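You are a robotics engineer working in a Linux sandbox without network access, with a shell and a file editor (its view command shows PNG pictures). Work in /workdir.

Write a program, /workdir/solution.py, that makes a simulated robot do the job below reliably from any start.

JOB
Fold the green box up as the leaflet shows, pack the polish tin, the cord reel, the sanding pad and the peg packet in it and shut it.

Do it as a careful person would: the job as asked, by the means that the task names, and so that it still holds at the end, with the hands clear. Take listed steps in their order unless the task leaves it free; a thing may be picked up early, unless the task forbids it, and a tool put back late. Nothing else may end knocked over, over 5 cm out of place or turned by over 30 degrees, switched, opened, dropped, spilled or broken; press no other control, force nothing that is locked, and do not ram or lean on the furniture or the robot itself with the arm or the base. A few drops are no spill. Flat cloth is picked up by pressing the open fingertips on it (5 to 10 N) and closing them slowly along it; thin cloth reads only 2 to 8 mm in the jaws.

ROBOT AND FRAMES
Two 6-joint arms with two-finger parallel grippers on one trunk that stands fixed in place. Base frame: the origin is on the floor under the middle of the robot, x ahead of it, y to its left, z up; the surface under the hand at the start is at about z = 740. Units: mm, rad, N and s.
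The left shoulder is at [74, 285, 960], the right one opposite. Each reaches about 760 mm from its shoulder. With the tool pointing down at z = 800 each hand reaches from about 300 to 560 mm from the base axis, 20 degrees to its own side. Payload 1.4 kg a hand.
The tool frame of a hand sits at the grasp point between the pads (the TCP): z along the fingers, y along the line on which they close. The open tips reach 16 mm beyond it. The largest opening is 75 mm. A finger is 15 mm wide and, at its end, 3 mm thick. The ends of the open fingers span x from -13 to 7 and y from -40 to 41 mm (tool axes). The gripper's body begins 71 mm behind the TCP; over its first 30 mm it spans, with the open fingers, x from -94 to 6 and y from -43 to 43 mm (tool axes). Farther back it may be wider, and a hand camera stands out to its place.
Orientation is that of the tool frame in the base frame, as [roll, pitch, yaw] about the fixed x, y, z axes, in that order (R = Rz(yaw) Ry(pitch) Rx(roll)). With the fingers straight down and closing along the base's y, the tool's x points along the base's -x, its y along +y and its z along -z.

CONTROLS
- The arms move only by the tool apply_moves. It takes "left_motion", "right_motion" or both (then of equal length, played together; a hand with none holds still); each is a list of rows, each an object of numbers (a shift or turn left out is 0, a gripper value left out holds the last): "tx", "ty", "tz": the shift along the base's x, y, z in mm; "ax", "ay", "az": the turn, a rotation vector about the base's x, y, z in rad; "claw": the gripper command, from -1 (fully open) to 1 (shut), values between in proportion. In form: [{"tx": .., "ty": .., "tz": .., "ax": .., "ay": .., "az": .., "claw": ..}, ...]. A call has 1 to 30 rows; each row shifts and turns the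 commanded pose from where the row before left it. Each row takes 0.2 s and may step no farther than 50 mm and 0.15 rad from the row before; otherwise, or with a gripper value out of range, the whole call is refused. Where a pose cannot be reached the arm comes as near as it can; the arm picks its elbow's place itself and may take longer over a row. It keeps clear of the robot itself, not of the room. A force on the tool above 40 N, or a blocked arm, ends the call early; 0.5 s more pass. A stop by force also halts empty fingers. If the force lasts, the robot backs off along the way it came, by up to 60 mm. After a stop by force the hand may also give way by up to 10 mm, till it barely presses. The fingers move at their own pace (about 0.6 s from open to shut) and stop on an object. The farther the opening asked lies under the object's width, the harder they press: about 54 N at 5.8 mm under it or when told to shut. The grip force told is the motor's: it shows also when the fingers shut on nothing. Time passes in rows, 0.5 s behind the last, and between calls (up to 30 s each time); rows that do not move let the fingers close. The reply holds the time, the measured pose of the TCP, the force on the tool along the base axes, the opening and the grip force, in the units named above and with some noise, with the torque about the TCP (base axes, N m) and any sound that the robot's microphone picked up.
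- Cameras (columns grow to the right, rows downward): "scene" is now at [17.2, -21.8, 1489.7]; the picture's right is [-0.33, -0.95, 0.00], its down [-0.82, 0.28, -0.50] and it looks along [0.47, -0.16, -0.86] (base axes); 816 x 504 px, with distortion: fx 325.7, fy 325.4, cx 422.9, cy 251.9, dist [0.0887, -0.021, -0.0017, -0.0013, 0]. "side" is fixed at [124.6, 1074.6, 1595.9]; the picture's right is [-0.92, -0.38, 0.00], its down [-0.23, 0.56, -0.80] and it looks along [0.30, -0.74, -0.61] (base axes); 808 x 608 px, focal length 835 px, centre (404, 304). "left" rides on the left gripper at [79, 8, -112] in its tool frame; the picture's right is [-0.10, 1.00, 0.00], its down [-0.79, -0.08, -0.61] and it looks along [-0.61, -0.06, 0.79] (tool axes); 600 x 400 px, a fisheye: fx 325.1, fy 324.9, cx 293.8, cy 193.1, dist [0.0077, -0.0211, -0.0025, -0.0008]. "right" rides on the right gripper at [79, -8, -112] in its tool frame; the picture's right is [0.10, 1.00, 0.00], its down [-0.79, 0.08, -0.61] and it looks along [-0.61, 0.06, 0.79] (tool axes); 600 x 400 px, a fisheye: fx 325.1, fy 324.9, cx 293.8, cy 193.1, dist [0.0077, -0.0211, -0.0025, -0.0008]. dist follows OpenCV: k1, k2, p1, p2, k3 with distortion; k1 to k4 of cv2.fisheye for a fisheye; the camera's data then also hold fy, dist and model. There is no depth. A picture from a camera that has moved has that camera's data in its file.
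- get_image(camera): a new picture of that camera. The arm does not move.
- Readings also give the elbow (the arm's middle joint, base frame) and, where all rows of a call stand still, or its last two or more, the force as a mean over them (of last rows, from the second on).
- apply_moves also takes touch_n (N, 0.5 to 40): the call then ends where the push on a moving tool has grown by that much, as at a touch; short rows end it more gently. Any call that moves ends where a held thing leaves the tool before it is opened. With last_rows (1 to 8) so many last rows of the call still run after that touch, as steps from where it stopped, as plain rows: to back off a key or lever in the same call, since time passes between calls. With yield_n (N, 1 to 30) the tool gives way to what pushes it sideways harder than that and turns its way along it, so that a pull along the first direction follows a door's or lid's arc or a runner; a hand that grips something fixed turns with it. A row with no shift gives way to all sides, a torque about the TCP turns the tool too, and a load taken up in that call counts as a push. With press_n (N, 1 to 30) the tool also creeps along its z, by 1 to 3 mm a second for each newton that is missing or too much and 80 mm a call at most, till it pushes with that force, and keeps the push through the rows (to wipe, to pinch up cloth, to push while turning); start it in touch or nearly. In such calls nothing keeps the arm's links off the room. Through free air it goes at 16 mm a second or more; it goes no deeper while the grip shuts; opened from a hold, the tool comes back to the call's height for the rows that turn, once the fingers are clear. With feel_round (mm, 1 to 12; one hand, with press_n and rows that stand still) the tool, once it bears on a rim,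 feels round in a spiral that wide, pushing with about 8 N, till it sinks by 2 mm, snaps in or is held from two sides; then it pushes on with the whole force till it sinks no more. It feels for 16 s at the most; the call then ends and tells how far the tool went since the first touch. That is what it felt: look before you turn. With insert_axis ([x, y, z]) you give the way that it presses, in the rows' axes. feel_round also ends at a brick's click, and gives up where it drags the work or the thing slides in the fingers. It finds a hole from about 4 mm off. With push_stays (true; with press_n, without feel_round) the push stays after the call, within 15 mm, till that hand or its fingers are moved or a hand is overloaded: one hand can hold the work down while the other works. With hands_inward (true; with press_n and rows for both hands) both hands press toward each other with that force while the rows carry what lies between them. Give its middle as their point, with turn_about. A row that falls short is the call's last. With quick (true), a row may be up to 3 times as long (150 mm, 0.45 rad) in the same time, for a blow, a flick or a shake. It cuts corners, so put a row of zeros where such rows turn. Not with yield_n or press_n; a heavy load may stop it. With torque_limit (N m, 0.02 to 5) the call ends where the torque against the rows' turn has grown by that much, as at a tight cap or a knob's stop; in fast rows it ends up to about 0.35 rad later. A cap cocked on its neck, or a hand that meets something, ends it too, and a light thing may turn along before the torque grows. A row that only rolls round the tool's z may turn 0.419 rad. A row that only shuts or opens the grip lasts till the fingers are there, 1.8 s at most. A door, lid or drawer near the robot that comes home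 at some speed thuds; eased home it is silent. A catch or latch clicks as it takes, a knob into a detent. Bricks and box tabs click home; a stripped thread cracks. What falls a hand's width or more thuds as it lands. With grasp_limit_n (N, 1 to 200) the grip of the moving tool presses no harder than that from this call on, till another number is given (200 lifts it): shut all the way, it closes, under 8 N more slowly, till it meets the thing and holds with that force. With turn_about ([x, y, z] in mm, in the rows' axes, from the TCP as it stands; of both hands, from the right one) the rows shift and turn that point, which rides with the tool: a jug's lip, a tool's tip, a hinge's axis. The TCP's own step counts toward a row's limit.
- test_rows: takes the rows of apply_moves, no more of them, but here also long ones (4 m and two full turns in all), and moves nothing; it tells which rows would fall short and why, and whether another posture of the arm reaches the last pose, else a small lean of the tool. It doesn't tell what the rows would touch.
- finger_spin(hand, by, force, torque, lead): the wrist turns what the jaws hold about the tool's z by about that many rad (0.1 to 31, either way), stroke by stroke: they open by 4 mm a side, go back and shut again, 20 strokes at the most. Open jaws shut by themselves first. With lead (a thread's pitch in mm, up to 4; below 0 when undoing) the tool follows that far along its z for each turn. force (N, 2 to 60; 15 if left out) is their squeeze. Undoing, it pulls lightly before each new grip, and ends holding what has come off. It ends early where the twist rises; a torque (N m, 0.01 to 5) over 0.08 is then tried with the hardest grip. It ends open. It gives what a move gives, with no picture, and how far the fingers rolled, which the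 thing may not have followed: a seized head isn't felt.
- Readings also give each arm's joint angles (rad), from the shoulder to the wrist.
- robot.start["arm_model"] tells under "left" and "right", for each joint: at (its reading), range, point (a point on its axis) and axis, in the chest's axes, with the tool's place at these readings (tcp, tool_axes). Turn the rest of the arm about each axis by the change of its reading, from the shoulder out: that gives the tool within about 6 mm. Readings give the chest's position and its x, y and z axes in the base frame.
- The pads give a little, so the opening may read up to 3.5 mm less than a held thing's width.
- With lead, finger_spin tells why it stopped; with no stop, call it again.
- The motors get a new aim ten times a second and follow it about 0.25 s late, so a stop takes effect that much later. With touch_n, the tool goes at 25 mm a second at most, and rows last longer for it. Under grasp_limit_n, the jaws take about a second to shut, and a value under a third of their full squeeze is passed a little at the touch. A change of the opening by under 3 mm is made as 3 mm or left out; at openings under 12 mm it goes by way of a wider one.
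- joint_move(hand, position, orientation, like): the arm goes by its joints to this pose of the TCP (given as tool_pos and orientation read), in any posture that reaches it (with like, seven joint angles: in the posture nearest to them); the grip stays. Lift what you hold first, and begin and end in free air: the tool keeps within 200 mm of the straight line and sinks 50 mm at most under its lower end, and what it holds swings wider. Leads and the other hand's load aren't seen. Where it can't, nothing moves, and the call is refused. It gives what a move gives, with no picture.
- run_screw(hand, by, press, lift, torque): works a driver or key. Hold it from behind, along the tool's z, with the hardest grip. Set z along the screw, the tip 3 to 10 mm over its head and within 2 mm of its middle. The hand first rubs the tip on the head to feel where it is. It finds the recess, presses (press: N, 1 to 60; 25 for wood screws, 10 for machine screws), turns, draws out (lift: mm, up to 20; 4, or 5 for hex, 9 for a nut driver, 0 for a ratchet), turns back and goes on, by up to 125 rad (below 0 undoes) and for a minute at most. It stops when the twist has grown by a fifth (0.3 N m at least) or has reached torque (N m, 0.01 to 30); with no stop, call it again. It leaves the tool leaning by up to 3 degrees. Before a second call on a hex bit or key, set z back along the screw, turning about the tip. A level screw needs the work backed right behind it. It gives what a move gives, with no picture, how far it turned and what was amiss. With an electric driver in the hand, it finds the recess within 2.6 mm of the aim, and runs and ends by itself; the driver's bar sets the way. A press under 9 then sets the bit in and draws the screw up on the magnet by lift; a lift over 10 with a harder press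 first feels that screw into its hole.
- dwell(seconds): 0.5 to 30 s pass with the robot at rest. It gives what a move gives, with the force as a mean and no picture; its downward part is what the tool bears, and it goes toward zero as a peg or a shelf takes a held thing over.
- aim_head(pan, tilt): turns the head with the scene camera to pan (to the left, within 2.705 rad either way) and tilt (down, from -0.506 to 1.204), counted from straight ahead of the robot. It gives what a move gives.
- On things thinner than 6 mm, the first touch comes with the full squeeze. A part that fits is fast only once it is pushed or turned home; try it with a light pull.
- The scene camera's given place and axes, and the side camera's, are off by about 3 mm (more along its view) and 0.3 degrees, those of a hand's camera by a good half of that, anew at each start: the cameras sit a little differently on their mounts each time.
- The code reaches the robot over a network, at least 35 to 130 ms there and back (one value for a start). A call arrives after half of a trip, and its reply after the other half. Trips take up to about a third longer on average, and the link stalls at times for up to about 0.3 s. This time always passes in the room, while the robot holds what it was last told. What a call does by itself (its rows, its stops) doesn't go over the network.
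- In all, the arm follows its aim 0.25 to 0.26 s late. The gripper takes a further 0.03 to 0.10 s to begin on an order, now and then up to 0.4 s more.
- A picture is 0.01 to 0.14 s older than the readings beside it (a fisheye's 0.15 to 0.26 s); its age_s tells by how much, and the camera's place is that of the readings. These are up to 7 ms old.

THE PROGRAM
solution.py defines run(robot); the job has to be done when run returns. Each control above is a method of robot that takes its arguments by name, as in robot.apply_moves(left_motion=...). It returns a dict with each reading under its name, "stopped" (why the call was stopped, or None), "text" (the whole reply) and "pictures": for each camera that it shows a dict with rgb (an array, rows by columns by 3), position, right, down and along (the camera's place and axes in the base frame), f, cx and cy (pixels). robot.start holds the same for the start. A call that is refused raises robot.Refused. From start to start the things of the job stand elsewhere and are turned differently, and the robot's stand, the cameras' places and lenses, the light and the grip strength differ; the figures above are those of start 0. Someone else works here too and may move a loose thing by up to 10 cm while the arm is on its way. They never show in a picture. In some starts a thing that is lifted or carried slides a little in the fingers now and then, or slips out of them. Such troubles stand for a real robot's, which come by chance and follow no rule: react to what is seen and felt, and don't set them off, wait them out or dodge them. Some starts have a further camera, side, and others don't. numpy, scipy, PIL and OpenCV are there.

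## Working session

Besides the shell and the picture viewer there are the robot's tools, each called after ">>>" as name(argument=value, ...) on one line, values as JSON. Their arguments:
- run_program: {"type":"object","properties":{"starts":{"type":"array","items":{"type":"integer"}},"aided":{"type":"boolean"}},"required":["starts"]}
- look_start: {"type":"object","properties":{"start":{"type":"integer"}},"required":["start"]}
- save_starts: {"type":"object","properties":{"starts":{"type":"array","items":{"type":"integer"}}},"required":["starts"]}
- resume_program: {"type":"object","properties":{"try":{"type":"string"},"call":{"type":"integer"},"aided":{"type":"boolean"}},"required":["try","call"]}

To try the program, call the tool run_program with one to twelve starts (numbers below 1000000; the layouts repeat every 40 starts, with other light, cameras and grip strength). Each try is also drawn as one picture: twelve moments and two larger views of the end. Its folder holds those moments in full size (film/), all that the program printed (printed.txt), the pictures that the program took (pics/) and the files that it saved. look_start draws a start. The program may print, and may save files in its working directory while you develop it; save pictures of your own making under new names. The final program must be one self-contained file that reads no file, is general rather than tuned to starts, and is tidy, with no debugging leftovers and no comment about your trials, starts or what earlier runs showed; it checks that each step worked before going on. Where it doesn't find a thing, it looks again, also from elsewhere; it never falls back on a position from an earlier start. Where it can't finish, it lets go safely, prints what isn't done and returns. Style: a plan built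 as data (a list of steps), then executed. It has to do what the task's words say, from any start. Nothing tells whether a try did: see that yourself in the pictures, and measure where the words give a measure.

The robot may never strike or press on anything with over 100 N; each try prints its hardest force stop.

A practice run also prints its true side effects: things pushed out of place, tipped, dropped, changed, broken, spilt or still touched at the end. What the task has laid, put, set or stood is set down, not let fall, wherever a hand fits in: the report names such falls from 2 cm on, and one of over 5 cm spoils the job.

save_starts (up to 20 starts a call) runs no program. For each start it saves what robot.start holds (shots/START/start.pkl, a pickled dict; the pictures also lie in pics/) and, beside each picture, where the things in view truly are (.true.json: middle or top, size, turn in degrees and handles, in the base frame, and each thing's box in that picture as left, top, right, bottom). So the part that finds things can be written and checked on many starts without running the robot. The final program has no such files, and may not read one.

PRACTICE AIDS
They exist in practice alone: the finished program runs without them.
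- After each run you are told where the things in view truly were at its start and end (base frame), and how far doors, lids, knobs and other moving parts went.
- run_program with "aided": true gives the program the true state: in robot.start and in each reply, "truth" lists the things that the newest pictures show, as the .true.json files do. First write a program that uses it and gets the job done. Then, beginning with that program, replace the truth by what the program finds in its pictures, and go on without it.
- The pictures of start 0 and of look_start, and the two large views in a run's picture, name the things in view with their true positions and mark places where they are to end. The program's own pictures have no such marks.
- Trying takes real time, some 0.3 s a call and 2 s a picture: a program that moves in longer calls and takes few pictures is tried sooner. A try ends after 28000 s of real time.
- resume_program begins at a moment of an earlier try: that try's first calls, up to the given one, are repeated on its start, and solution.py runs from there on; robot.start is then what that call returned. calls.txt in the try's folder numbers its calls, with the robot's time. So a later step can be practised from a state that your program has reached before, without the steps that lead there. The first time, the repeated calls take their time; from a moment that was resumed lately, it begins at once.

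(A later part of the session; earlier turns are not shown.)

```bash
cd /workdir; cat dev/prim.py
```

```text
def straddle(side,d,z,roll,o,D=0,pitch=0,n=None,clamp=False,push=0):
    R=rx(pitch)@lean(180,roll,90*side)
    return K((d,0,z),R,o,(push,0,-D),(-3,np.sign(R[0,1])*o/2,16),n,clamp)
def crease(g,h,W,L,name,side,pitch=0,stages=3,hold=10,last=19,roll=35):
    def S(*a,**k): return straddle(side,*a,**{**k,'pitch':pitch+k.get('pitch',0)})
    def go(*keys,**kw): return g.go({h:list(keys)},W,**kw)
    def log(tag): g.pic(h); g.p(f'   [{g.n}] {tag} open={g.opening(h)} {name}={g.ang(name)} tip={g.tip(h,W)}')
    D=20; d=min(24,68-L); o=min(75,L+d+8)
    go(S(d,75,-2.5,o),step=40); go(S(d,8,-2.5,o),S(d,3,-2.5,o,n=2),S(d,3,-2.5,o,D,n=3))
    go(S(d,3,-2.5,L+d,D,n=3,clamp=True),grasp_limit_n=16)
    c=g.opening(h)
    go(*[S(d,3,r,c-r*.15,D,n=2,clamp=True) for r in (8,18,28)]); log('rolled')
    g.o[h]=g.opening(h)
    if stages==1:
        go(S(d,3,28,o,10,n=3),S(d,3,10,o),S(d,75,0,o)); log('rest'); return
    go(S(d,3,28,o,10,n=3),S(d,3,-2.5,o,10),S(d,3,-2.5,o,D))
    go(S(d,3,-2.5,g.opening(h)-12,D,n=3,clamp=True),grasp_limit_n=18)
    for i in range(10):
        c=g.opening(h)
        if c<5: break
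        go(S(d*min(1,c/50),3,-2.5,max(3,c-8),D,pitch=12*(-1)**i,n=4,clamp=True))
    log(f'wiggled {i}')
    x=g.tip(h,W)[0]; W=W@flat(x,0,0)
    go(S(1.4,3,0,2.8,8,n=3,clamp=True),grasp_limit_n=200); go(S(1.4,4,30,2.8,8,n=6,clamp=True)); log('over')
    g.o[h]=3; go(S(1.4,4,0,2.8,5,n=4,clamp=True),S(1.4,3,0,40,3,n=4),S(1.4,55,0,40)); log('rest')
    if stages==2: return
    d=min(L-4,69-L*np.cos(np.radians(58)))
    go(S(d,55,0,75),S(d,6,0,75),S(d,3,0,75,D,n=3))
    go(S(d,3,0,d+8,D,n=4,push=2),S(d,3,roll,d+2,D,n=3,push=5)); log('up')
    for c in np.linspace(d+2,last,4)[1:]: go(S(d,3,roll,c,D+2,n=3,push=5)); log('down')
    g.wait(hold); log('held')
    go(S(d,3,roll,50,10,n=5),S(d,3,0,75,5,n=3),S(d,75,0,75)); log('rest')

HINGES={'front wall':('base',(0,-86.5),(-1,0)),'wall top':('front wall',(0,-134.6),(-1,0)),'inner wall':('wall top',(0,-141.4),(-1,0)),
 'back wall':('base',(0,86.5),(1,0)),'lid':('back wall',(0,134.5),(1,0)),'lid flap':('lid',(0,297.5),(1,0))}
for nm,sg in (('left',-1),('right',1)):
    HINGES[nm+' side']=('base',(sg*86.5,0),(0,-sg)); HINGES[nm+' front ear']=(nm+' side',(0,-83.3),(-1,0))
    HINGES[nm+' back ear']=(nm+' side',(0,83.3),(1,0)); HINGES[nm+' lid wing']=('lid',(sg*82,0),(0,-sg))
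def panel(name,ang):
    if name=='base': return np.eye(4)
    par,pt,ax=HINGES[name]; R=rv(np.radians(ang.get(name,0))*A(*ax,0)); c=A(*pt,1.4)
    return panel(par,ang)@T_(R,c-R@c)
def at(T,*p): return (T@np.r_[p,1])[:3]
def park(g,h): g.go({h:K((250,400 if h=='left' else -400,950),DOWN,75)},np.eye(4),step=45)
def rise(g,h,z=110):
    T=inv(g.B)@g.true(h); p=at(T,-3,0,16); g.go({h:K((p[0],p[1],z),T[:3,:3])},step=25)
def hold(g,h,u,v,R,N=15,o=60):
    g.go({h:K((u,v,110),R,o,tip=(5,0,16))},step=40)
    g.go({h:[K((u,v,10),R,tip=(5,0,16)),K((u,v,3),R,tip=(5,0,16),n=2),K((u,v,3),R,F=(0,0,-N),tip=(5,0,16),n=3)]})
def ear(g,h,su,sv,R,theta,top=122,wait=8):
    nm=('left' if su<0 else 'right'); name=nm+(' front ear' if sv<0 else ' back ear')
    def P(a,z=22,off=9):
        T=panel(name,{nm+' side':theta+(8 if 10<a<70 else 0),name:a}); p=at(T,su*(86.5+35),sv*(83.3+45),-off); return K((p[0],p[1],z),R,0)
    g.go({h:P(-25,110)},step=40); g.go({h:P(-25)}); g.look(h,'before')
    g.go({h:[P(a) for a in (0,20,40,60,80,100,top)]},step=8); g.look(h,'pushed'); g.show(h)
    g.wait(wait); g.look(h,'held')
    g.go({h:[P(90),P(55,off=14),P(55,110,14)]},step=15); g.look(h,'rest')

def peg(O,I,F=(0,0),n=None,side=1,clamp=False):
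    d=np.subtract(I,O); o=np.hypot(*d); R=lean(0,np.degrees(np.arctan2(d[1],d[0])),90*side)
    return K((I[0],0,I[1]),R,o,(F[0],0,F[1]),(-3,np.sign(R[0,1])*o/2,16),n,clamp)
def tipk(I,tilt,o,F=(0,0),n=None,side=1,clamp=False):
    R=lean(0,tilt,90*side); return K((I[0],0,I[1]),R,o,(F[0],0,F[1]),(-3,np.sign(R[0,1])*o/2,16),n,clamp)
def ear(g,h,su,sv,R,theta,top=150,wait=8):
    nm=('left' if su<0 else 'right'); name=nm+(' front ear' if sv<0 else ' back ear')
    def P(a,z=24,off=8,f=0):
        T=panel(name,{nm+' side':theta,name:a}); p=at(T,su*(86.5+33),sv*(83.3+45),-off); return K((p[0],p[1],z),R,0,F=T[:3,2]*f*A(1,1,0))
    g.go({h:P(-25,100)},step=40); g.go({h:P(-25)})
    g.go({h:[P(a,f=1.5) for a in np.linspace(0,top,8)]},step=10)
    g.wait(wait); g.look(h,'held')
    g.go({h:[P(115),P(80,off=12),P(80,100,12)]},step=15); g.look(h,'rest')
def away(g,h): 
    rise(g,h); g.go({h:K((0,220 if h=='left' else -220,120),DOWN)},step=40)
def carry(g,h,name,to,spin=0,spin2=0,z=0):
    g.pic('scene'); c=A(*g.truth[name]['centre']); I=np.eye(4); T=(-3,0,8)
    R=lean(0,0,spin); R2=lean(0,0,spin2); up=A(0,0,95); to=A(to[0],to[1],c[2]+z)
    g.go({h:K(c+up,R,75,tip=T)},I,step=40); g.go({h:[K(c,R,tip=T),K(c,R,tip=T,n=5,clamp=True)]},I,grasp_limit_n=15); g.o[h]=w=g.opening(h)
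    g.go({h:[K(c+up,R,tip=T),K(to+up,R2,tip=T),K(to+A(0,0,8),R2,tip=T),K(to,R2,tip=T,n=3),K(to,R2,min(75,w+12),tip=T,n=3),K(to+up,R2,tip=T)]},I)

def rise(g,h,z=110):
    T,tip=g.key[h] if h in g.key else (g.true(h),A(0,0,0)); p=T[:3,3]
    g.go({h:[K(p+A(0,0,4),T[:3,:3],tip=tip,n=3),K((p[0],p[1],max(p[2],740+z)),T[:3,:3],tip=tip)]},np.eye(4),step=25)
def chain(a1,a2,a3):
    P=A(0,1.4)
    for L,a in ((48.1,a1),(6.8,a1+a2)): P=P+L*A(-np.cos(np.radians(a)),np.sin(np.radians(a)))
    return P
def sweep(g,h,W,R,name,r=32,start=40,top=175,wait=1,k=0.2,rest=60,push=4):
    def P(a,f=0,off=4.5,dz=0):
        t=np.radians(a); n=A(np.sin(t),0,np.cos(t))
        return K(A(-r*np.cos(t),0,1.4+r*np.sin(t)+dz)-off*n,W[:3,:3].T@g.B[:3,:3]@R,0,F=f*n)
    def f(a): return 1+max(0,k*np.radians(a-max(rest,.55*a))/r*1000)
    g.go({h:P(start,off=10,dz=75)},W,step=40); g.go({h:P(start,off=10)},W)
    for part in np.array_split(np.linspace(start+10,top,12),3):
        g.go({h:[P(a,f(a)+(push if a>top-1 else 0)) for a in part]},W,step=8); g.show(h,f'{part[-1]:.0f}',W); g.pic(h); g.p('    ',name,g.ang(name))
    if wait: g.wait(wait)
    g.go({h:[P(a,f) for a,f in ((150,3),(125,1),(100,0),(75,0))]+[P(75,dz=60)]},W,step=12); g.look(h,'rest')
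def sweep(g,h,W,R,name,r=33,start=40,top=130,wait=10,k=0.2,rest=60,enter=True,leave=True):
    R=W[:3,:3].T@g.B[:3,:3]@R
    def P(a,f=0,off=4.5,d=(0,0,0)):
        t=np.radians(a); n=A(np.sin(t),0,np.cos(t))
        return K(A(-r*np.cos(t),0,1.4+r*np.sin(t))-off*n+d,R,0,F=f*n)
    def f(a): return max(0,k*np.radians(a-max(rest,.55*a))/r*1000)
    if enter: g.go({h:P(start,off=10,d=(0,0,75))},W,step=40); g.go({h:P(start,off=10)},W)
    bias=A(0,0,0); a0=start
    for a in [*np.arange(top,95,-20)[::-1],top]:
        g.go({h:[P(b,f(b),d=bias) for b in np.linspace(a0,a,5)[1:]]},W,step=8); a0=a
        e=P(a).p-g.tip(h,W); bias=bias+.9*e*A(1,0,1); g.pic(h); g.p('    ',g.n,name,a,g.ang(name),e,bias)
    while wait>0: g.wait(min(30,wait)); wait-=30
    g.go({h:[P(a,f(a)*.5) for a in np.linspace(top,start+15,5)[1:]]},W,step=12)
    if leave: g.go({h:P(start+15,d=(0,0,70))},W)
    g.look(h,'rest')
def sync(g,h):
    T=g.cmd[h]; g.call('joint_move',hand=h,position=T[:3,3].tolist(),orientation=Rot.from_matrix(T[:3,:3]).as_euler('xyz').tolist())
def servo(g,h,W,keys,bias,gain=.9,reps=2,tol=2.5,mask=(1,1,1),cap=25,**kw):
    for i in range(reps):
        ks=[K(k.p+bias,k.R,k.o,k.F,k.tip,k.n,k.clamp) for k in (keys if i==0 else keys[-1:])]
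        g.go({h:ks},W,**kw); e=(keys[-1].p-g.tip(h,W,keys[-1].tip))*mask
        bias=np.clip(bias+gain*e,-cap,cap)
        if np.linalg.norm(e)<tol: break
    return bias
def pegO(O,tilt,o,F=(0,0),n=None,side=-1,clamp=False):
    R=lean(0,tilt,90*side); return K((O[0],0,O[1]),R,o,(F[0],0,F[1]),(-3,-np.sign(R[0,1])*o/2,16),n,clamp)
def pegOI(O,I,F=(0,0),**k):
    d=np.subtract(I,O); return pegO(O,np.degrees(np.arctan2(d[1],d[0])),np.hypot(*d),F,**k)
def sweep(g,h,W,R,name,r=33,start=40,top=132,wait=4,k=0.22,rest=60):
    R=W[:3,:3].T@g.B[:3,:3]@R
    def P(a,f=0,off=4.5,d=(0,0,0)):
        t=np.radians(a); n=A(np.sin(t),0,np.cos(t))
        return K(A(-r*np.cos(t),0,1.4+r*np.sin(t))-off*n+d,R,0,F=f*n)
    def f(a): return max(0,k*np.radians(a-max(rest,.55*a))/r*1000)
    g.go({h:P(start,off=10,d=(0,0,75))},W,step=40); g.go({h:P(start,off=10)},W)
    bias=A(0,0,0); a0=start
    for a in [*np.arange(top,95,-20)[::-1],top,top,top,top]:
        g.go({h:[P(b,f(b),d=bias) for b in np.linspace(a0,a,5 if a>a0 else 3)[1:]]},W,step=8); a0=a
        e=P(a).p-g.tip(h,W); lag=e@P(a,1).F; bias=np.clip(bias+1.3*e*A(1,0,1),-25,25); g.pic(h); g.p('    ',g.n,name,a,g.ang(name),e,bias)
        if a==top and lag<.8: break
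    g.wait(wait)
    g.go({h:[P(a,f(a)*.5) for a in np.linspace(top,start+15,5)[1:]]+[P(start+15,d=(0,0,70))]},W,step=12)
    g.look(h,'rest')
def ear(g,h,su,sv,R,theta,top=128,wait=4):
    nm=('left' if su<0 else 'right'); name=nm+(' front ear' if sv<0 else ' back ear')
    def P(a,dz=0,off=7,f=0):
        T=panel(name,{nm+' side':theta,name:a}); return K(at(T,su*(86.5+17),sv*(83.3+40),-off)+A(0,0,dz),R,0,F=T[:3,2]*f*A(1,1,0))
    g.go({h:P(-25,80)},step=40); g.go({h:P(-25)})
    g.go({h:[P(a,f=1.2) for a in np.linspace(0,top,8)]},step=10)
    g.wait(wait); g.look(h,'held')
    g.go({h:[P(100),P(65,off=12),P(65,80,12)]},step=15); g.look(h,'rest')
def pinchup(g,h,W,L,name,side,d,pitch=0):
    def S(*a,**k): return straddle(side,*a,**{**k,'pitch':pitch+k.get('pitch',0)})
    def go(*keys,**kw): return g.go({h:list(keys)},W,**kw)
    def log(tag): g.pic(h); g.p(f'   [{g.n}] {tag} open={g.opening(h)} {name}={g.ang(name)} tip={g.tip(h,W)}')
    D=20; o=min(75,L+d+8)
    go(S(d,75,-2.5,o),step=40); sync(g,h); go(S(d,8,-2.5,o),S(d,3,-2.5,o,n=2),S(d,3,-2.5,o,D,n=3))
    go(S(d,3,-2.5,L+d,D,n=3,clamp=True),grasp_limit_n=16)
    c=g.opening(h)
    go(*[S(d,3,r,c-r*.15,D,n=2,clamp=True) for r in (8,18,28)]); log('rolled')
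    g.o[h]=g.opening(h)
    go(S(d,3,28,o,10,n=3),S(d,3,-2.5,o,10),S(d,3,-2.5,o,D))
    go(S(d,3,-2.5,g.opening(h)-12,D,n=3,clamp=True),grasp_limit_n=18)
    for i in range(14):
        c=g.opening(h)
        if c<5: break
        go(S(d*min(1,c/50),3,-2.5,max(3,c-8),D,pitch=12*(-1)**i,n=4,clamp=True))
    log(f'wiggled {i}')
    p=g.tip(h,W); return W@flat(p[0],p[1],0)
def overroll(g,h,W,side,roll=30,pitch=0,wait=3):
    def S(*a,**k): return straddle(side,*a,pitch=pitch,**k)
    g.go({h:S(0,3,0,2.8,8,n=3,clamp=True)},W,grasp_limit_n=200); g.go({h:S(0,4,roll,2.8,8,n=6,clamp=True)},W); g.wait(wait); g.look(h,'over')
    g.go({h:S(0,4,0,2.8,5,n=4,clamp=True)},W); g.o[h]=3
def unpinch(g,h,W,side,pitch=0):
    g.go({h:[straddle(side,0,3,0,40,3,pitch,n=4),straddle(side,0,75,0,40,0,pitch)]},W)
def front_up(g,h,side):
    W=g.B@flat(0,-86.5,90)
    def C(a1,t,F=0):
        P=chain(a1,10,0); a=np.radians(a1)
        k=straddle(side,P[0]+1.4,P[1]+2,t,2.8,n=3,clamp=True); k.F=F*A(np.sin(a),0,np.cos(a)); return k
    g.go({h:[C(a1,t,3) for a1,t in ((20,0),(40,5),(60,12),(75,18))]},W); g.wait(2); g.look(h,'carried')
    P=chain(40,10,0); g.go({h:[C(60,12),C(40,8),straddle(side,P[0]+15,P[1]+2,8,30,n=3),straddle(side,P[0]+25,P[1]+62,8,30)]},W); g.look(h,'rest')
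def sync(g,h,gain=1):
    T,C=g.read(h),g.cmd[h]; g.cmd[h]=T_(rv(gain*logr(T[:3,:3]@C[:3,:3].T))@C[:3,:3],C[:3,3]+gain*(T[:3,3]-C[:3,3]))
def stay(g,h,N):
    r=g.call('apply_moves',**{h+'_motion':[{'tx':0.}]*8},press_n=N,push_stays=True,insert_axis=[0,0,-1]); g.cmd[h]=g.read(h); g.show(h,'stay')
def servo(g,h,W,keys,bias,gain=.9,reps=2,tol=2.5,mask=(1,1,1),cap=25,**kw):
    i=0
    while i<reps:
        ks=[K(k.p+bias,k.R,k.o,k.F,k.tip,k.n,k.clamp) for k in keys]; keys=keys[-1:]
        if not g.go({h:ks},W,**kw): i+=.34; g.o[h]=g.opening(h); continue
        i+=1; e=(keys[-1].p-g.tip(h,W,keys[-1].tip))*mask
        bias=np.clip(bias+gain*e,-cap,cap)
        if np.linalg.norm(e)<tol: break
    return bias
def holdside(g,h,v=30,side=-1,pitch=-20,N=15):
    W=g.B@flat(-86.5,v,0)
    def S(x,z,roll,o,D=0,**k):
        R=rx(pitch)@lean(180,roll,90*side); return K((x,0,z),R,o,(0,0,-D),(0,0,16),**k)
    g.go({h:S(-6,100,0,50)},W,step=40); sync(g,h); g.go({h:[S(-6,12,0,50),S(0,7,0,50)]},W)
    g.go({h:[S(0,7,0,20,n=3),S(0,7,0,3,n=5,clamp=True)]},W,grasp_limit_n=200); g.o[h]=3
    k=S(0,7,5,3,N,n=4,clamp=True); g.go({h:k},W); g.show(h,'pinch',W); g.look(h)
    return lambda: g.go({h:k},W)
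def sweep2(g,h,W,R,name,r=36,start=40,k=0.22,rest=60,forces=(10,16,22),wait=3):
    R=W[:3,:3].T@g.B[:3,:3]@R
    def P(a,f=0,off=4.5,d=(0,0,0)):
        t=np.radians(a); n=A(np.sin(t),0,np.cos(t))
        return K(A(-r*np.cos(t),0,1.4+r*np.sin(t))-off*n+d,R,0,F=f*n)
    def f(a): return max(0,k*np.radians(a-max(rest,.55*a))/r*1000)
    g.go({h:P(start,off=10,d=(0,0,75))},W,step=40); sync(g,h); g.go({h:P(start,off=10)},W)
    bias=A(0,0,0); a0=start
    for a in (100,118,132):
        g.go({h:[P(b,f(b),d=bias) for b in np.linspace(a0,a,5)[1:]]},W,step=8); a0=a
        e=P(a).p-g.tip(h,W); bias=np.clip(bias+e*A(1,0,1),-25,25); g.pic(h); g.p('    ',g.n,name,a,g.ang(name),e,bias)
    for F,a in zip(forces,(142,150,155)):
        k_=P(a,F,d=bias*A(1,0,0)); k_.n=4; g.go({h:k_},W,step=8); g.wait(1); g.show(h,str(F),W); g.look(h)
    g.wait(wait); g.look(h)
    g.go({h:[P(a,f(a)*.5) for a in np.linspace(145,start+15,6)]+[P(start+15,d=(0,0,70))]},W,step=12)
    g.look(h,'rest')
def ear(g,h,su,sv,R,theta=90,top=150,wait=4,a0=-65):
    nm=('left' if su<0 else 'right'); name=nm+(' front ear' if sv<0 else ' back ear')
    def P(a,dz=0,off=7,f=0):
        T=panel(name,{nm+' side':theta,name:a}); return K(at(T,su*(86.5+15),sv*(83.3+38),-off)+A(0,0,dz),R,0,F=T[:3,2]*f*A(1,1,0))
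    g.go({h:P(a0,80)},step=40); sync(g,h); g.go({h:P(a0)})
    b=A(0,0,0); a1=a0
    for a in [x for x in (40,100,top-20,top) if x>a0]:
        b=servo(g,h,g.B,[P(x,f=1.5) for x in np.linspace(a1,a,6)[1:]],b,reps=1 if a<top else 2,tol=1.5,step=10); a1=a
    g.wait(wait); g.look(h,'held')
    g.go({h:[P(120),P(95,off=9),P(75,off=12),P(75,80,12)]},step=15); g.look(h,'rest')
def holdside(g,h,su,theta=85,tilt=30,N=15,v=30,rest=93):
    sv=1 if h=='left' else -1
    def S(th,o,D=0,up=0,**k):
        R=ry(su*(90-th))@lean(-90*sv,tilt,-90*sv); t=np.radians(th); r=8+up
        return K((su*(86.5+r*np.cos(t)),sv*v,1.4+r*np.sin(t)),R,o,(0,0,-D),(5,0,16),**k)
    g.go({h:S(90,44,up=90)},step=40); sync(g,h); g.go({h:S(90,44)})
    g.go({h:[S(90,16,n=3),S(90,3,n=5,clamp=True)]},grasp_limit_n=200); g.o[h]=3
    k=S(theta,3,N,n=4,clamp=True); g.go({h:[S(90,3,N,n=3,clamp=True),k]}); g.show(h,'pinch',tip=(5,0,16)); g.look(h)
    def release(): g.go({h:[S(90,3,N,n=2,clamp=True),S(90,3,n=3,clamp=True),S(90,40,n=4),S(90,40,up=90)]}); g.look(h,'released')
    return release
def ear(g,h,su,sv,R,theta=86,top=152,wait=4,a0=-80):
    nm=('left' if su<0 else 'right'); name=nm+(' front ear' if sv<0 else ' back ear')
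    def P(a,dz=0,off=7,f=0):
        T=panel(name,{nm+' side':theta,name:a}); return K(at(T,su*(86.5+17),sv*(83.3+40),-off)+A(0,0,dz),R,0,F=T[:3,2]*f*A(1,1,0))
    g.go({h:P(a0,80)},step=40); sync(g,h); g.go({h:P(a0)})
    b=A(0,0,0); a1=a0
    for a in [x for x in (40,100,top-20,top) if x>a0]:
        b=servo(g,h,g.B,[P(x,f=1.5) for x in np.linspace(a1,a,6)[1:]],b,reps=1 if a<top else 2,tol=1.5,step=10); a1=a
    g.wait(wait); g.look(h,'held')
    g.go({h:[P(120),P(95,off=9),P(75,off=12),P(75,80,12)]},step=15); g.look(h,'rest')
def pegO(O,tilt,o,F=(0,0),n=None,side=-1,clamp=False,pitch=0):
    R=lean(0,tilt,90*side)@ry(pitch); return K((O[0],0,O[1]),R,o,(F[0],0,F[1]),(-3,-np.sign(R[0,1])*o/2,16),n,clamp)
def unside(g,h,su,tilt=30,v=35):
    sv=1 if h=='left' else -1; R=lean(-90*sv,tilt,-90*sv)
    def S(o,up=0,**k): return K((su*86.5,sv*v,9.4+up),R,o,tip=(5,0,16),**k)
    g.go({h:[S(3,n=3,clamp=True),S(40,n=4),S(40,up=90)]})
def test(g,keys,W=None):
    W=g.B if W is None else W; cmd=dict(g.cmd); o=dict(g.o); p=g.p; bad=[]; g.p=lambda *a:bad.append(1)
    rows={h:g.rows(h,k,W,1000,3) for h,k in keys.items()}; g.cmd=cmd; g.o=o; g.p=p
    if bad: return 'ik'
    t=g.r.test_rows(**{h+'_motion':v for h,v in rows.items()}); g.n+=1
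    return t['text'].replace('\n',' ')[:230]
def sweep3(g,h,W,R,name,r=30,start=40,k=0.22,rest=60,top=170,wait=3,F=12):
    R=W[:3,:3].T@g.B[:3,:3]@R
    def P(a,f=0,off=4.5,d=(0,0,0)):
        t=np.radians(a); n=A(np.sin(t),0,np.cos(t))
        return K(A(-r*np.cos(t),0,1.4+r*np.sin(t))-off*n+d,R,0,F=f*n)
    def f(a): return max(0,k*np.radians(a-max(rest,.6*a))/r*1000)
    g.go({h:P(start,off=10,d=(0,0,75))},W,step=40); sync(g,h); g.go({h:P(start,off=10)},W)
    bias=A(0,0,0); a0=start
    for a in [*np.arange(top,95,-20)[::-1],top,top]:
        g.go({h:[P(b,f(b),d=bias) for b in np.linspace(a0,a,5)[1:]]},W,step=8); a0=a
        e=P(a).p-g.tip(h,W); bias=np.clip(bias+e*A(1,0,1),-25,25); g.pic(h); g.p('    ',g.n,name,a,g.ang(name),e,bias,g.last[h+'_wrist_force'])
    g.wait(wait); g.look(h)
    g.go({h:[P(a,f(a)*.3) for a in np.linspace(top-10,start+25,6)]+[P(start+25,d=(0,0,70))]},W,step=12)
    g.look(h,'rest')
def lidpt(b,t,l,off=0):
    b,t=np.radians([b,t]); return A(-48*np.cos(b)-l*np.cos(t)-off*np.sin(t),1.4+48*np.sin(b)+l*np.sin(t)-off*np.cos(t))
```

```bash
cd /workdir; for i in 21 26 27 28 29 30 33 34 35 36 37; do echo "#### e$i"; cat dev/e$i.py; done
```

```text
#### e21
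def run(robot):
    g=Rig(robot,STATE); g.locate()
    sweep(g,'right',g.B@flat(86.5,-25,180),lean(90,30,90),'right side')
    for su in (-1,1): ear(g,'right',su,-1,lean(90,35,90),79)
    away(g,'right'); away(g,'left'); g.locate()
    hold(g,'right',0,-45,lean(90,25,90),o=30)
    for su in (-1,1): ear(g,'left',su,1,lean(-90,35,-90),79)
    away(g,'left'); away(g,'right'); g.locate(); g.look('scene'); g.mark('e')
    W=pinchup(g,'right',g.B@flat(0,-141.4,90),47,'inner wall',-1,21); overroll(g,'right',W,-1,35); g.locate()
    hold(g,'left',0,35,lean(-90,38,-90),N=18,o=30)
    front_up(g,'right',-1); g.mark('r')
#### e26
def run(robot):
    g=Rig(robot,STATE); g.locate()
    sweep2(g,'right',g.B@flat(86.5,-25,180),lean(90,30,90),'right side'); g.mark('s')
    g.wait(10); g.look('scene')
#### e27
def run(robot):
    g=Rig(robot,STATE); g.locate()
    sweep2(g,'right',g.B@flat(-86.5,-25,0),lean(90,30,90),'left side'); g.mark('s')
    for su in (-1,1): ear(g,'right',su,-1,lean(90,35,90))
    away(g,'right'); away(g,'left'); g.locate(); g.mark('d')
    hold(g,'right',0,-45,lean(90,25,90),o=30)
    for su in (-1,1): ear(g,'left',su,1,lean(-90,35,-90))
    away(g,'left'); away(g,'right'); g.locate(); g.look('scene'); g.mark('e')
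#### e28
def run(robot):
    g=Rig(robot,STATE); away(g,'right'); away(g,'left')
    for su in (1,-1):
        g.locate(); rel=holdside(g,'right',su); g.locate()
        ear(g,'left',su,1,lean(-90,35,-90)); away(g,'left'); rel()
    away(g,'right'); g.mark('d')
    for su in (1,-1):
        g.locate(); rel=holdside(g,'left',su); g.locate()
        ear(g,'right',su,-1,lean(90,35,90)); away(g,'right'); rel()
    away(g,'left'); g.locate(); g.look('scene'); g.mark('e')
#### e29
def run(robot):
    g=Rig(robot,STATE); h='right'; g.locate(); g.hide=('left back ear','right back ear')
    W=pinchup(g,'right',g.B@flat(0,-141.4,90),47,'inner wall',-1,21); overroll(g,'right',W,-1,35); g.locate()
    rel=holdside(g,'left',-1,90,v=35); g.locate()
    front_up(g,'right',-1); g.mark('r'); g.locate()
    W=g.B@flat(0,-86.5,90); b=A(0,0,0)
    def go(*keys,**kw):
        nonlocal b
        b=servo(g,h,W,list(keys),b,step=8,**kw); k=keys[-1]; g.show(h,f'{k.p[[0,2]]} b={b} I={g.tip(h,W,k.tip*A(1,-1,1))}',W,k.tip); g.look(h); g.pic('left')
    g.go({h:pegO((-95,100),55,46)},W,step=40); sync(g,h)
    g.go({h:[pegO((-85,20),55,46),pegO((-45,24),55,46)]},W)
    go(pegO((-1,30),55,46,(5,0)),mask=(0,1,1)); g.mark('f')
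    go(pegOI((-1,30),(30,56),(5,-3)),mask=(0,1,1),cap=10)
    go(pegOI((-1,28),(32,42),(4,-4)),mask=(0,1,1),cap=10)
    go(pegOI((-1,24),(28,30),(3,-4)),mask=(0,1,1),cap=10); g.mark('f2')
    go(pegOI((-1,20),(19,21),(2,-4)),mask=(0,1,1),cap=10)
    g.go({h:pegO((-1,18),0,9,(0,-5),n=5,clamp=True)},W,grasp_limit_n=30); g.show(h,'',W); g.look(h); g.mark('f3')
#### e30
def run(robot):
    g=Rig(robot,STATE); h='right'; g.locate(); g.hide=('left back ear','right back ear')
    W=g.B@flat(-45,-86.5,90); b=A(0,0,0)
    def go(*keys,**kw):
        nonlocal b
        b=servo(g,h,W,list(keys),b,step=8,**kw); k=keys[-1]; g.show(h,f'{k.p[[0,2]]} b={b} I={g.tip(h,W,k.tip*A(1,-1,1))}',W,k.tip); g.look(h)
    g.go({h:pegO((-95,100),55,46)},W,step=40); sync(g,h)
    g.go({h:[pegO((-85,20),55,46),pegO((-45,24),55,46)]},W)
    go(pegO((-1,30),55,46,(5,0)),mask=(0,1,1))
    go(pegOI((-1,30),(30,56),(5,-3),pitch=-5),mask=(0,1,1),cap=10)
    go(pegOI((-1,28),(32,42),(4,-4),pitch=-12),mask=(0,1,1),cap=10)
    go(pegOI((-1,24),(28,30),(3,-4),pitch=-20),mask=(0,1,1),cap=10)
    go(pegOI((-1,22),(19,22),(2,-4),pitch=-28),mask=(0,1,1),cap=10)
    g.go({h:pegO((-1,20),0,9,(0,-8),n=5,clamp=True,pitch=-28)},W,grasp_limit_n=20); g.show(h,'',W); g.look(h); g.mark('f3')
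    unside(g,'left',-1); g.locate(); g.look('left'); g.mark('u')
    R=lean(-90,22,-90); v=-82.5
    g.go({'left':K((55,v,110),R,0)},step=30); sync(g,'left'); g.go({'left':K((55,v,62),R,0)}); g.show('left'); g.look('left'); g.mark('t')
    g.go({h:pegO((-1,20),0,9,(0,-10),n=3,clamp=True,pitch=-28)},W,grasp_limit_n=8)
    for F,z in ((5,56),(12,54),(20,52),(28,51),(34,50)):
        g.go({'left':K((55,v+1,z),R,0,F=(0,0,-F),n=4)}); g.show('left',str(F)); g.show(h,'',W); g.look('left')
    g.mark('p')
    g.go({'left':[K((55,v+1,54),R,0,n=5),K((55,v,110),R,0)]}); g.look('left')
    g.o[h]=10; g.go({h:[pegO((-15,20),0,36,n=4,pitch=-28),pegO((-15,90),0,36,pitch=-28)]},W); g.look('left'); g.mark('g')
#### e33
def run(robot):
    g=Rig(robot,STATE); h='right'; g.hide=('left back ear','right back ear'); W=g.B@flat(-45,-86.5,90)
    R=lean(-90,42,0); u=-25; L='left'
    g.go({L:[K((-40,110,130),lean(-90,30,-90)),K((u,40,90),R,0),K((u,-55,20),R,0)]},step=30); sync(g,L)
    g.go({L:[K((u,-65,10),R,0),K((u,-76,10),R,0,F=(0,-3,0),n=4)]}); g.show(L); g.look(L)
    g.go({L:[K((u,-76,5,),R,0,F=(0,-4,-4),n=3),K((u,-76,5,),R,0,F=(0,-4,-12),n=3)]}); g.show(L); g.look(L); g.mark('t')
    g.o[h]=9; g.go({h:[pegO((-3,20),0,20,n=4,pitch=-28)]},W); g.look(L); g.show(h,'',W)
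    g.go({h:[pegO((-7,20),0,20,n=2,pitch=-28),pegO((-7,70),0,20,pitch=-28)]},W); g.look(L); g.mark('t2')
    def P(x,z,F=0,**k): return K((x,0,z),lean(0,10,-90),0,F=(F*.1,0,-F),**k)
    g.go({h:P(2,70,n=5)},W); sync(g,h)
    for F,z in ((5,54),(12,53),(20,52),(28,51),(34,50)):
        g.go({h:P(3,z,F,n=4)},W); g.show(h,str(F),W); g.look(L)
    g.mark('p')
    g.go({h:[P(3,54,n=5),P(-20,110)]},W); g.look(L)
    g.go({L:[K((u,-74,6),R,0,n=3),K((u,-40,40),R,0),K((u,0,100),R,0)]}); g.look(L); g.mark('g')
#### e34
def run(robot):
    g=Rig(robot,STATE); h='right'; g.hide=('left back ear','right back ear'); W=g.B@flat(-45,-86.5,90)
    R=lean(-90,42,0); u=-25; L='left'
    def P(x,z,F=0,**k): return K((x,0,z),lean(0,10,-90),0,F=(F*.1,0,-F),**k)
    g.go({h:P(9,70,n=5)},W); sync(g,h); g.go({h:P(9,60,n=3)},W); g.pic(h)
    for F,z in ((5,54),(12,53),(20,52),(28,51),(34,50)):
        g.go({h:P(9,z,F,n=4)},W); g.show(h,str(F),W); g.look(L)
    g.mark('p'); g.pic(h)
    g.go({h:[P(9,54,n=5),P(-20,110)]},W); g.look(L)
    g.go({L:[K((u,-74,6),R,0,n=3),K((u,-40,40),R,0),K((u,0,100),R,0)]}); g.look(L); g.mark('g')
#### e35
def run(robot):
    g=Rig(robot,STATE); L='left'; g.hide=('left back ear','right back ear','left front ear','right front ear','left side','right side','front wall','wall top','inner wall')
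    g.go({'right':K((0,-200,130),DOWN)},step=40); g.go({L:K((-40,330,170),DOWN)},step=40); g.locate()
    for nm,W,side,Ln in (('right lid wing',flat(82,230,180),1,40),('left lid wing',flat(-82,230,0),-1,40),('lid flap',flat(0,297.5,-90),1,39)):
        W=pinchup(g,L,g.B@W,Ln,nm,side,24); overroll(g,L,W,side,30); unpinch(g,L,W,side); g.locate(); g.look(L,'rest')
    g.mark('c')
    g.go({'right':K((0,0,130),lean(90,30,90),30)},step=40)
    hold(g,'right',0,152,lean(90,38,90),N=18,o=40); g.locate()
    sweep3(g,L,g.B@flat(82,250,180),lean(-90,25,-90),'right lid wing')
    sweep3(g,L,g.B@flat(-82,250,0),lean(-90,25,-90),'left lid wing'); g.mark('w')
#### e36
def run(robot):
    g=Rig(robot,STATE); L='left'; Rr='right'; g.hide=('left front ear','right front ear','left side','right side','front wall','wall top','inner wall')
    rise(g,Rr); g.locate(); hold(g,Rr,0,-50,lean(90,35,90),N=18,o=40); g.locate()
    rise(g,L)
    for su in (1,-1): ear(g,L,su,1,lean(-90,35,-90),90,165,a0=68)
    g.mark('e'); W=g.B@flat(0,86.5,-90)
    def C(t,tilt,o=3,r=8,dx=0,**k):
        P=lidpt(t,t,163); s=np.radians(90+tilt); return K((P[0]-r*np.cos(s)+dx,15,P[1]+r*np.sin(s)),lean(180,tilt,90)@ry(-38),o,tip=(3,0,16),**k)
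    g.go({L:C(0,0,44,90,-8)},W,step=40); sync(g,L); g.go({L:[C(0,0,44,8,-6),C(0,0,14,8,-2,n=3),C(0,0,n=5,clamp=True)]},W,grasp_limit_n=200); g.o[L]=3; g.look(L)
    g.go({L:[C(t,tl,clamp=True) for t,tl in ((10,0),(20,0),(30,0),(40,5),(50,14),(60,23),(70,32),(78,38))]},W,step=15); g.wait(2); g.look('scene','up'); g.show(L,'',W)
    g.go({L:[C(t,tl,clamp=True) for t,tl in ((65,30),(55,22),(45,15))]+[C(45,15,40,n=4),C(45,15,40,60)]},W,step=15); g.look('scene','rest'); g.mark('a')
    def Q(b,t,l,tilt,o,off=3,F=0,**k): 
        tt=np.radians(t); return tipk(lidpt(b,t,l,off),tilt,o,F=F*A(np.sin(tt),np.cos(tt)),**k)
    g.go({L:[tipk((-230,250),20,0),tipk((-250,120),58,0),Q(30,25,150,58,0,off=10)]},W,step=30); sync(g,L); g.look('scene','behind')
    for b,t in ((45,50),(62,75),(75,95)):
        g.go({L:[Q(b-7,t-10,145,58,0,F=.5),Q(b,t,145,58,0,F=.5)]},W,step=15); g.look('scene',f'{b} {t}')
    g.go({L:[Q(80,95,90,55,0,F=1),Q(88,95,42,55,0,F=1.5),Q(88,95,42,55,50,F=1.5,n=5)]},W,step=15); g.look('scene','low'); g.mark('b')
    g.go({L:[Q(90,110,42,55,50,F=2)]},W,step=8); g.look('scene','110')
    T,tip=g.key[Rr]; g.go({Rr:[K((0,-50,8),lean(90,35,90),40,tip=(5,0,16),n=3),K((0,-80,75),lean(90,35,90),0),K((0,-120,75),lean(90,35,0),0),K((0,-110,30),lean(90,35,0),0),K((0,-91,30),lean(90,35,0),0)]}); g.look('scene','brace')
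    for t in (125,140,150,160):
        O=A(-1.4,34); I=lidpt(90,t,42,1.5); tt=np.radians(t)
        k=Q(90,t,42,55,50,F=2.5,n=3) if t<130 else pegOI(O,I,2.5*A(np.sin(tt),np.cos(tt)),side=1,n=3)
        g.go({L:k},W,step=8); g.look('scene',str(t)); g.show(L,'',W,k.tip)
    g.pic(L); g.pic(Rr); g.pic('side'); g.mark('c')
#### e37
def run(robot):
    g=Rig(robot,STATE); L='left'; Rr='right'; g.hide=('left front ear','right front ear','left side','right side','front wall','wall top','inner wall')
    W=g.B@flat(0,86.5,-90)
    def Q(b,t,l,tilt,o,off=3,F=0,**k): 
        tt=np.radians(t); return tipk(lidpt(b,t,l,off),tilt,o,F=F*A(np.sin(tt),np.cos(tt)),**k)
    rows=g.rows(L,[tipk((-230,250),20,0),tipk((-250,120),58,0),Q(30,25,150,58,0,off=10)],W,30,.12)
    for i in range(0,len(rows),2):
        r=g.call('apply_moves',left_motion=rows[i:i+2]); g.p(i,g.tip(L,W),r['left_wrist_force'],r['left_opening'],'|',g.tip(Rr),r['right_wrist_force'],r['right_opening'],r['right_joint angles'])
    g.look('scene'); g.pic('side')
```

View /workdir/start0/pics/000_scene.png

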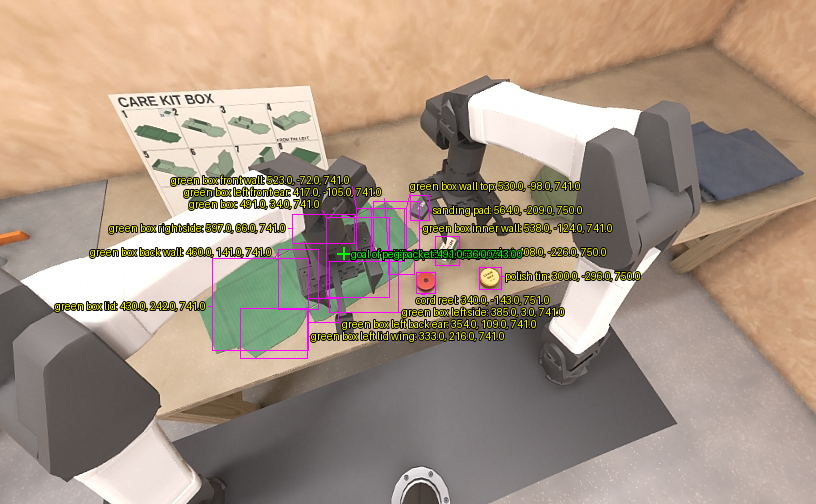

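```bash
cd /workdir; cat dev/mont.py dev/crop.py; ls runs/055_start8 runs/055_start8/pics | head -80; cat runs/055_start8/out.txt
```

```text
import sys,cv2,numpy as np,glob,os
# usage: mont.py run cols width pattern...   -> tmp/m.png
run=sys.argv[1]; cols=int(sys.argv[2]); w=int(sys.argv[3])
d=sorted(glob.glob('runs/*'))[-1] if run=='.' else sorted(glob.glob(f'runs/{run}*'))[0]
fs=[]
for p in sys.argv[4:]:
    fs+=sorted(glob.glob(f'{d}/{p}.png' if '/' in p else f'{d}/pics/{p}.png'))
ims=[]
for f in fs:
    im=cv2.imread(f); h=int(w*2/3)
    k=min(w/im.shape[1],h/im.shape[0]); im=cv2.resize(im,None,fx=k,fy=k,interpolation=cv2.INTER_AREA if k<1 else cv2.INTER_CUBIC)
    o=np.zeros((h,w,3),np.uint8); o[:im.shape[0],:im.shape[1]]=im[:h,:w]
    cv2.putText(o,os.path.basename(f)[:-4],(3,16),0,0.55,(0,0,255),2); ims.append(o)
while len(ims)%cols: ims.append(np.zeros_like(ims[0]))
cv2.imwrite('tmp/m.png',np.vstack([np.hstack(ims[i:i+cols]) for i in range(0,len(ims),cols)]))
import sys,cv2,numpy as np,glob,os
# crop.py run cols scale x0 y0 x1 y1 patterns
run=sys.argv[1]; cols=int(sys.argv[2]); k=float(sys.argv[3]); x0,y0,x1,y1=map(int,sys.argv[4:8])
d=sorted(glob.glob('runs/*'))[-1] if run=='.' else sorted(glob.glob(f'runs/{run}*'))[0]
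ims=[]
for p in sys.argv[8:]:
  for f in sorted(glob.glob(f'{d}/{p}.png' if '/' in p else f'{d}/pics/{p}.png')):
    o=cv2.resize(cv2.imread(f)[y0:y1,x0:x1],None,fx=k,fy=k,interpolation=cv2.INTER_CUBIC)
    cv2.putText(o,os.path.basename(f)[:-4],(3,16),0,0.5,(0,0,255),2); ims.append(o)
while len(ims)%cols: ims.append(np.zeros_like(ims[0]))
cv2.imwrite('tmp/m.png',np.vstack([np.hstack(ims[i:i+cols]) for i in range(0,len(ims),cols)]))
runs/055_start8:
calls.txt
film
film.png
mark_a.txt
mark_b.txt
mark_c.txt
mark_e.txt
out.txt
pics
printed.txt
sag.txt
solution.py

runs/055_start8/pics:
533_left.json
533_left.png
535_scene.json
535_scene.png
538_scene.json
538_scene.png
547_left.json
547_left.png
549_left.json
549_left.png
557_left.json
557_left.png
559_left.json
559_left.png
562_left.json
562_left.png
566_scene.json
566_scene.png
568_scene.json
568_scene.png
570_scene.json
570_scene.png
572_scene.json
572_scene.png
574_scene.json
574_scene.png
576_scene.json
576_scene.png
578_scene.json
578_scene.png
580_scene.json
580_scene.png
582_scene.json
582_scene.png
584_scene.json
584_scene.png
586_scene.json
586_scene.png
588_scene.json
588_scene.png
590_scene.json
590_scene.png
591_left.json
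591_left.png
592_right.json
592_right.png
593_side.json
593_side.png
   [489] held t 863.4 [371.0, -46.0, 741.0] 4.0 0 left back ear=86 left lid wing=99 lid flap=64 right back ear=162 right lid wing=102
   [491] rest t 866.6 [371.0, -46.0, 741.0] 4.0 0 left back ear=86 left lid wing=99 lid flap=64 right back ear=96 right lid wing=102
   [499] held t 879.4 [371.0, -46.0, 741.0] 4.0 0 left back ear=165 left lid wing=99 lid flap=64 right back ear=95 right lid wing=102
   [501] rest t 882.7 [371.0, -46.0, 741.0] 4.0 0 left back ear=98 left lid wing=99 lid flap=64 right back ear=95 right lid wing=102
MARK e 501
   [504]  t 889.5 [371.0, -46.0, 741.0] 4.0 0 left back ear=98 left lid wing=99 lid flap=90 right back ear=95 right lid wing=102
   [507] up t 897.5 [371.0, -46.0, 742.0] 4.0 0 left back ear=98 left lid wing=99 lid=11 lid flap=49 right back ear=95 right lid wing=102
[507]  l tip=[-36.7  21.1 220.3] F=[-1.9 -1.2 -0.2] open=2.1
   [509] rest t 902.5 [371.0, -46.0, 741.0] 4.0 0 back wall=26 left back ear=98 left lid wing=99 lid=11 lid flap=61 right back ear=95 right lid wing=102
MARK a 509
  [510] TEXT stopped in row 17 (right hand): the force on the tool passed its limit at 40 N (the readings are from after the stop); the commanded pose is now the measured one
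   SHORT/STOP stopped in row 17 (right hand): the force on the tool passed its limit at 40 N (the readings are from after the stop); the commanded pose is now the measured one
   [511] behind t 906.7 [372.0, -47.0, 741.0] 4.0 0 back wall=26 left back ear=98 left lid wing=99 lid flap=62 right back ear=95 right lid wing=102
   [513] 45 50 t 908.6 [374.0, -75.0, 742.0] 4.0 1 back wall=26 left back ear=98 left lid wing=99 lid=2 lid flap=62 right back ear=95 right lid wing=102
   [515] 62 75 t 910.2 [375.0, -90.0, 742.0] 4.0 0 back wall=56 left back ear=97 left lid wing=99 lid=5 lid flap=62 right back ear=95 right lid wing=102
   [517] 75 95 t 911.8 [377.0, -130.0, 742.0] 4.0 0 back wall=61 left back ear=97 left lid wing=99 lid=7 lid flap=62 right back ear=95 right lid wing=102
   [519] low t 915.0 [382.0, -167.0, 741.0] 4.0 0 back wall=21 left back ear=97 left lid wing=99 lid=30 lid flap=61 right back ear=87 right lid wing=101
MARK b 519
   [521] 110 t 916.1 [382.0, -167.0, 741.0] 4.0 0 back wall=22 left back ear=97 left lid wing=99 lid=31 lid flap=61 right back ear=87 right lid wing=101
   [523] brace t 921.9 [394.0, -155.0, 741.0] 8.0 0 back wall=24 left back ear=97 left lid wing=99 lid=33 lid flap=61 right back ear=85 right lid wing=101
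   [525] 125 t 923.1 [393.0, -162.0, 741.0] 7.0 0 back wall=24 left back ear=97 left lid wing=99 lid=32 lid flap=61 right back ear=85 right lid wing=101
[525]  l tip=[23.4 -2.5 83.3] F=[ 0.1 -1.3 -0.3] open=50.4
   [527] 140 t 924.4 [392.0, -168.0, 741.0] 5.0 0 back wall=23 left back ear=97 left lid wing=99 lid=31 lid flap=61 right back ear=85 right lid wing=101
[527]  l tip=[-0.4 -2.6 30.5] F=[-1.1 -0.9  0.4] open=53.4
   [529] 150 t 925.7 [391.0, -175.0, 741.0] 4.0 0 back wall=23 left back ear=97 left lid wing=99 lid=31 lid flap=61 right back ear=85 right lid wing=101
[529]  l tip=[-2.6 -4.4 25.5] F=[ 0.5  3.  -2.5] open=53.4
   [531] 160 t 926.9 [392.0, -187.0, 742.0] 4.0 0 back wall=23 left back ear=97 left lid wing=99 lid=31 lid flap=61 right back ear=85 right lid wing=101
[531]  l tip=[-3.3 -3.5 27. ] F=[-0.5  2.3 -1.3] open=50.4
MARK c 534
```

```bash
cd /workdir; python3 dev/mont.py 056 2 800 '*_scene' '*_side'; ls tmp | head -80; cat shots/8/pics/*scene.true.json | python3 -c "
import json,sys
d=json.load(sys.stdin)
print(type(d))
for t in (d if isinstance(d,list) else d.get('things',d)): print(t)
"
```

```text
004_start48.pkl
004_start8.pkl
a.png
avg.png
b.png
cal.py
cal2.py
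cal3.py
cal4.py
cal5.py
ik1.py
ikd.py
lay.py
lay0.png
lay1.png
m.png
m_scene0.png
m_scene1.png
m_side0.png
m_side1.png
poses.pkl
r1.py
rect.py
sag.py
sag2.py
sag3.py
stiff.py
t.py
<class 'dict'>
{'name': 'green box', 'centre': [384.0, -27.0, 741.0], 'size': [173.0, 173.0, 3.0], 'yaw': 3.0, 'tilt': 0, 'foot_top_z': [740.0, 743.0], 'box': [394, 296, 474, 346]}
{'name': 'polish tin', 'centre': [382.0, -286.0, 750.0], 'size': [51.0, 51.0, 20.0], 'yaw': 178.0, 'tilt': 0, 'foot_top_z': [740.0, 760.0], 'box': [532, 292, 557, 316]}
{'name': 'green box inside', 'top': [384.0, -25.0, 743.0], 'size': [146.0, 136.0], 'yaw': 3.0}
{'name': 'cord reel', 'centre': [547.0, -278.0, 751.0], 'size': [48.0, 48.0, 22.0], 'yaw': 79.0, 'tilt': 0, 'foot_top_z': [740.0, 762.0], 'box': [516, 235, 538, 256]}
{'name': 'sanding pad', 'centre': [291.0, -368.0, 750.0], 'size': [66.0, 42.0, 20.0], 'yaw': -25.0, 'tilt': 0, 'foot_top_z': [740.0, 760.0], 'box': [578, 324, 607, 362]}
{'name': 'peg packet', 'centre': [245.0, -227.0, 750.0], 'size': [70.0, 36.0, 21.0], 'yaw': 78.0, 'tilt': 0, 'foot_top_z': [740.0, 761.0], 'box': [511, 352, 550, 379]}
{'name': 'green box left side', 'centre': [274.0, -32.0, 741.0], 'moves': 'turns', 'axis': [-0.05, 1.0, 0.0], 'pivot': [298.0, -31.0, 741.0], 'now': 0.0, 'shut_open': [90.0, 0.0], 'box': [395, 340, 477, 368]}
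{'name': 'green box left back ear', 'centre': [269.0, 78.0, 741.0], 'handles': [[277.0, 99.0, 741.0]], 'moves': 'turns', 'axis': [1.0, 0.05, 0.0], 'pivot': [269.0, 51.0, 741.0], 'now': 0.0, 'shut_open': [90.0, 0.0], 'box': [370, 347, 397, 369]}
{'name': 'green box left front ear', 'centre': [280.0, -145.0, 741.0], 'handles': [[291.0, -167.0, 741.0]], 'moves': 'turns', 'axis': [-1.0, -0.05, 0.0], 'pivot': [278.0, -116.0, 741.0], 'now': -0.0, 'shut_open': [90.0, 0.0], 'box': [473, 340, 503, 362]}
{'name': 'green box back wall', 'centre': [379.0, 84.0, 741.0], 'moves': 'turns', 'axis': [1.0, 0.05, 0.0], 'pivot': [380.0, 60.0, 741.0], 'now': -0.0, 'shut_open': [90.0, 0.0], 'box': [372, 277, 395, 348]}
{'name': 'green box front wall', 'centre': [390.0, -138.0, 741.0], 'moves': 'turns', 'axis': [-1.0, -0.05, 0.0], 'pivot': [389.0, -113.0, 741.0], 'now': -0.0, 'shut_open': [90.0, 0.0], 'box': [463, 270, 496, 341]}
{'name': 'green box wall top', 'centre': [391.0, -165.0, 741.0], 'moves': 'turns', 'axis': [-1.0, -0.05, 0.0], 'pivot': [391.0, -161.0, 741.0], 'now': -0.0, 'shut_open': [90.0, 0.0], 'box': [483, 272, 499, 338]}
{'name': 'green box left lid wing', 'centre': [273.0, 187.0, 741.0], 'handles': [[259.0, 197.0, 741.0]], 'moves': 'turns', 'axis': [-0.05, 1.0, 0.0], 'pivot': [292.0, 185.0, 741.0], 'now': 0.0, 'shut_open': [90.0, 0.0], 'box': [298, 345, 370, 370]}
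{'name': 'green box inner wall', 'centre': [393.0, -192.0, 741.0], 'handles': [[394.0, -207.0, 741.0]], 'moves': 'turns', 'axis': [-1.0, -0.05, 0.0], 'pivot': [392.0, -168.0, 741.0], 'now': 0.0, 'shut_open': [90.0, 0.0], 'box': [485, 272, 519, 338]}
{'name': 'green box right side', 'centre': [495.0, -21.0, 741.0], 'moves': 'turns', 'axis': [0.05, -1.0, 0.0], 'pivot': [471.0, -23.0, 741.0], 'now': 0.0, 'shut_open': [90.0, 0.0]}
{'name': 'green box lid', 'centre': [374.0, 189.0, 741.0], 'moves': 'turns', 'axis': [1.0, 0.05, 0.0], 'pivot': [378.0, 108.0, 741.0], 'now': 0.0, 'shut_open': [90.0, 0.0], 'box': [294, 279, 373, 352]}
```

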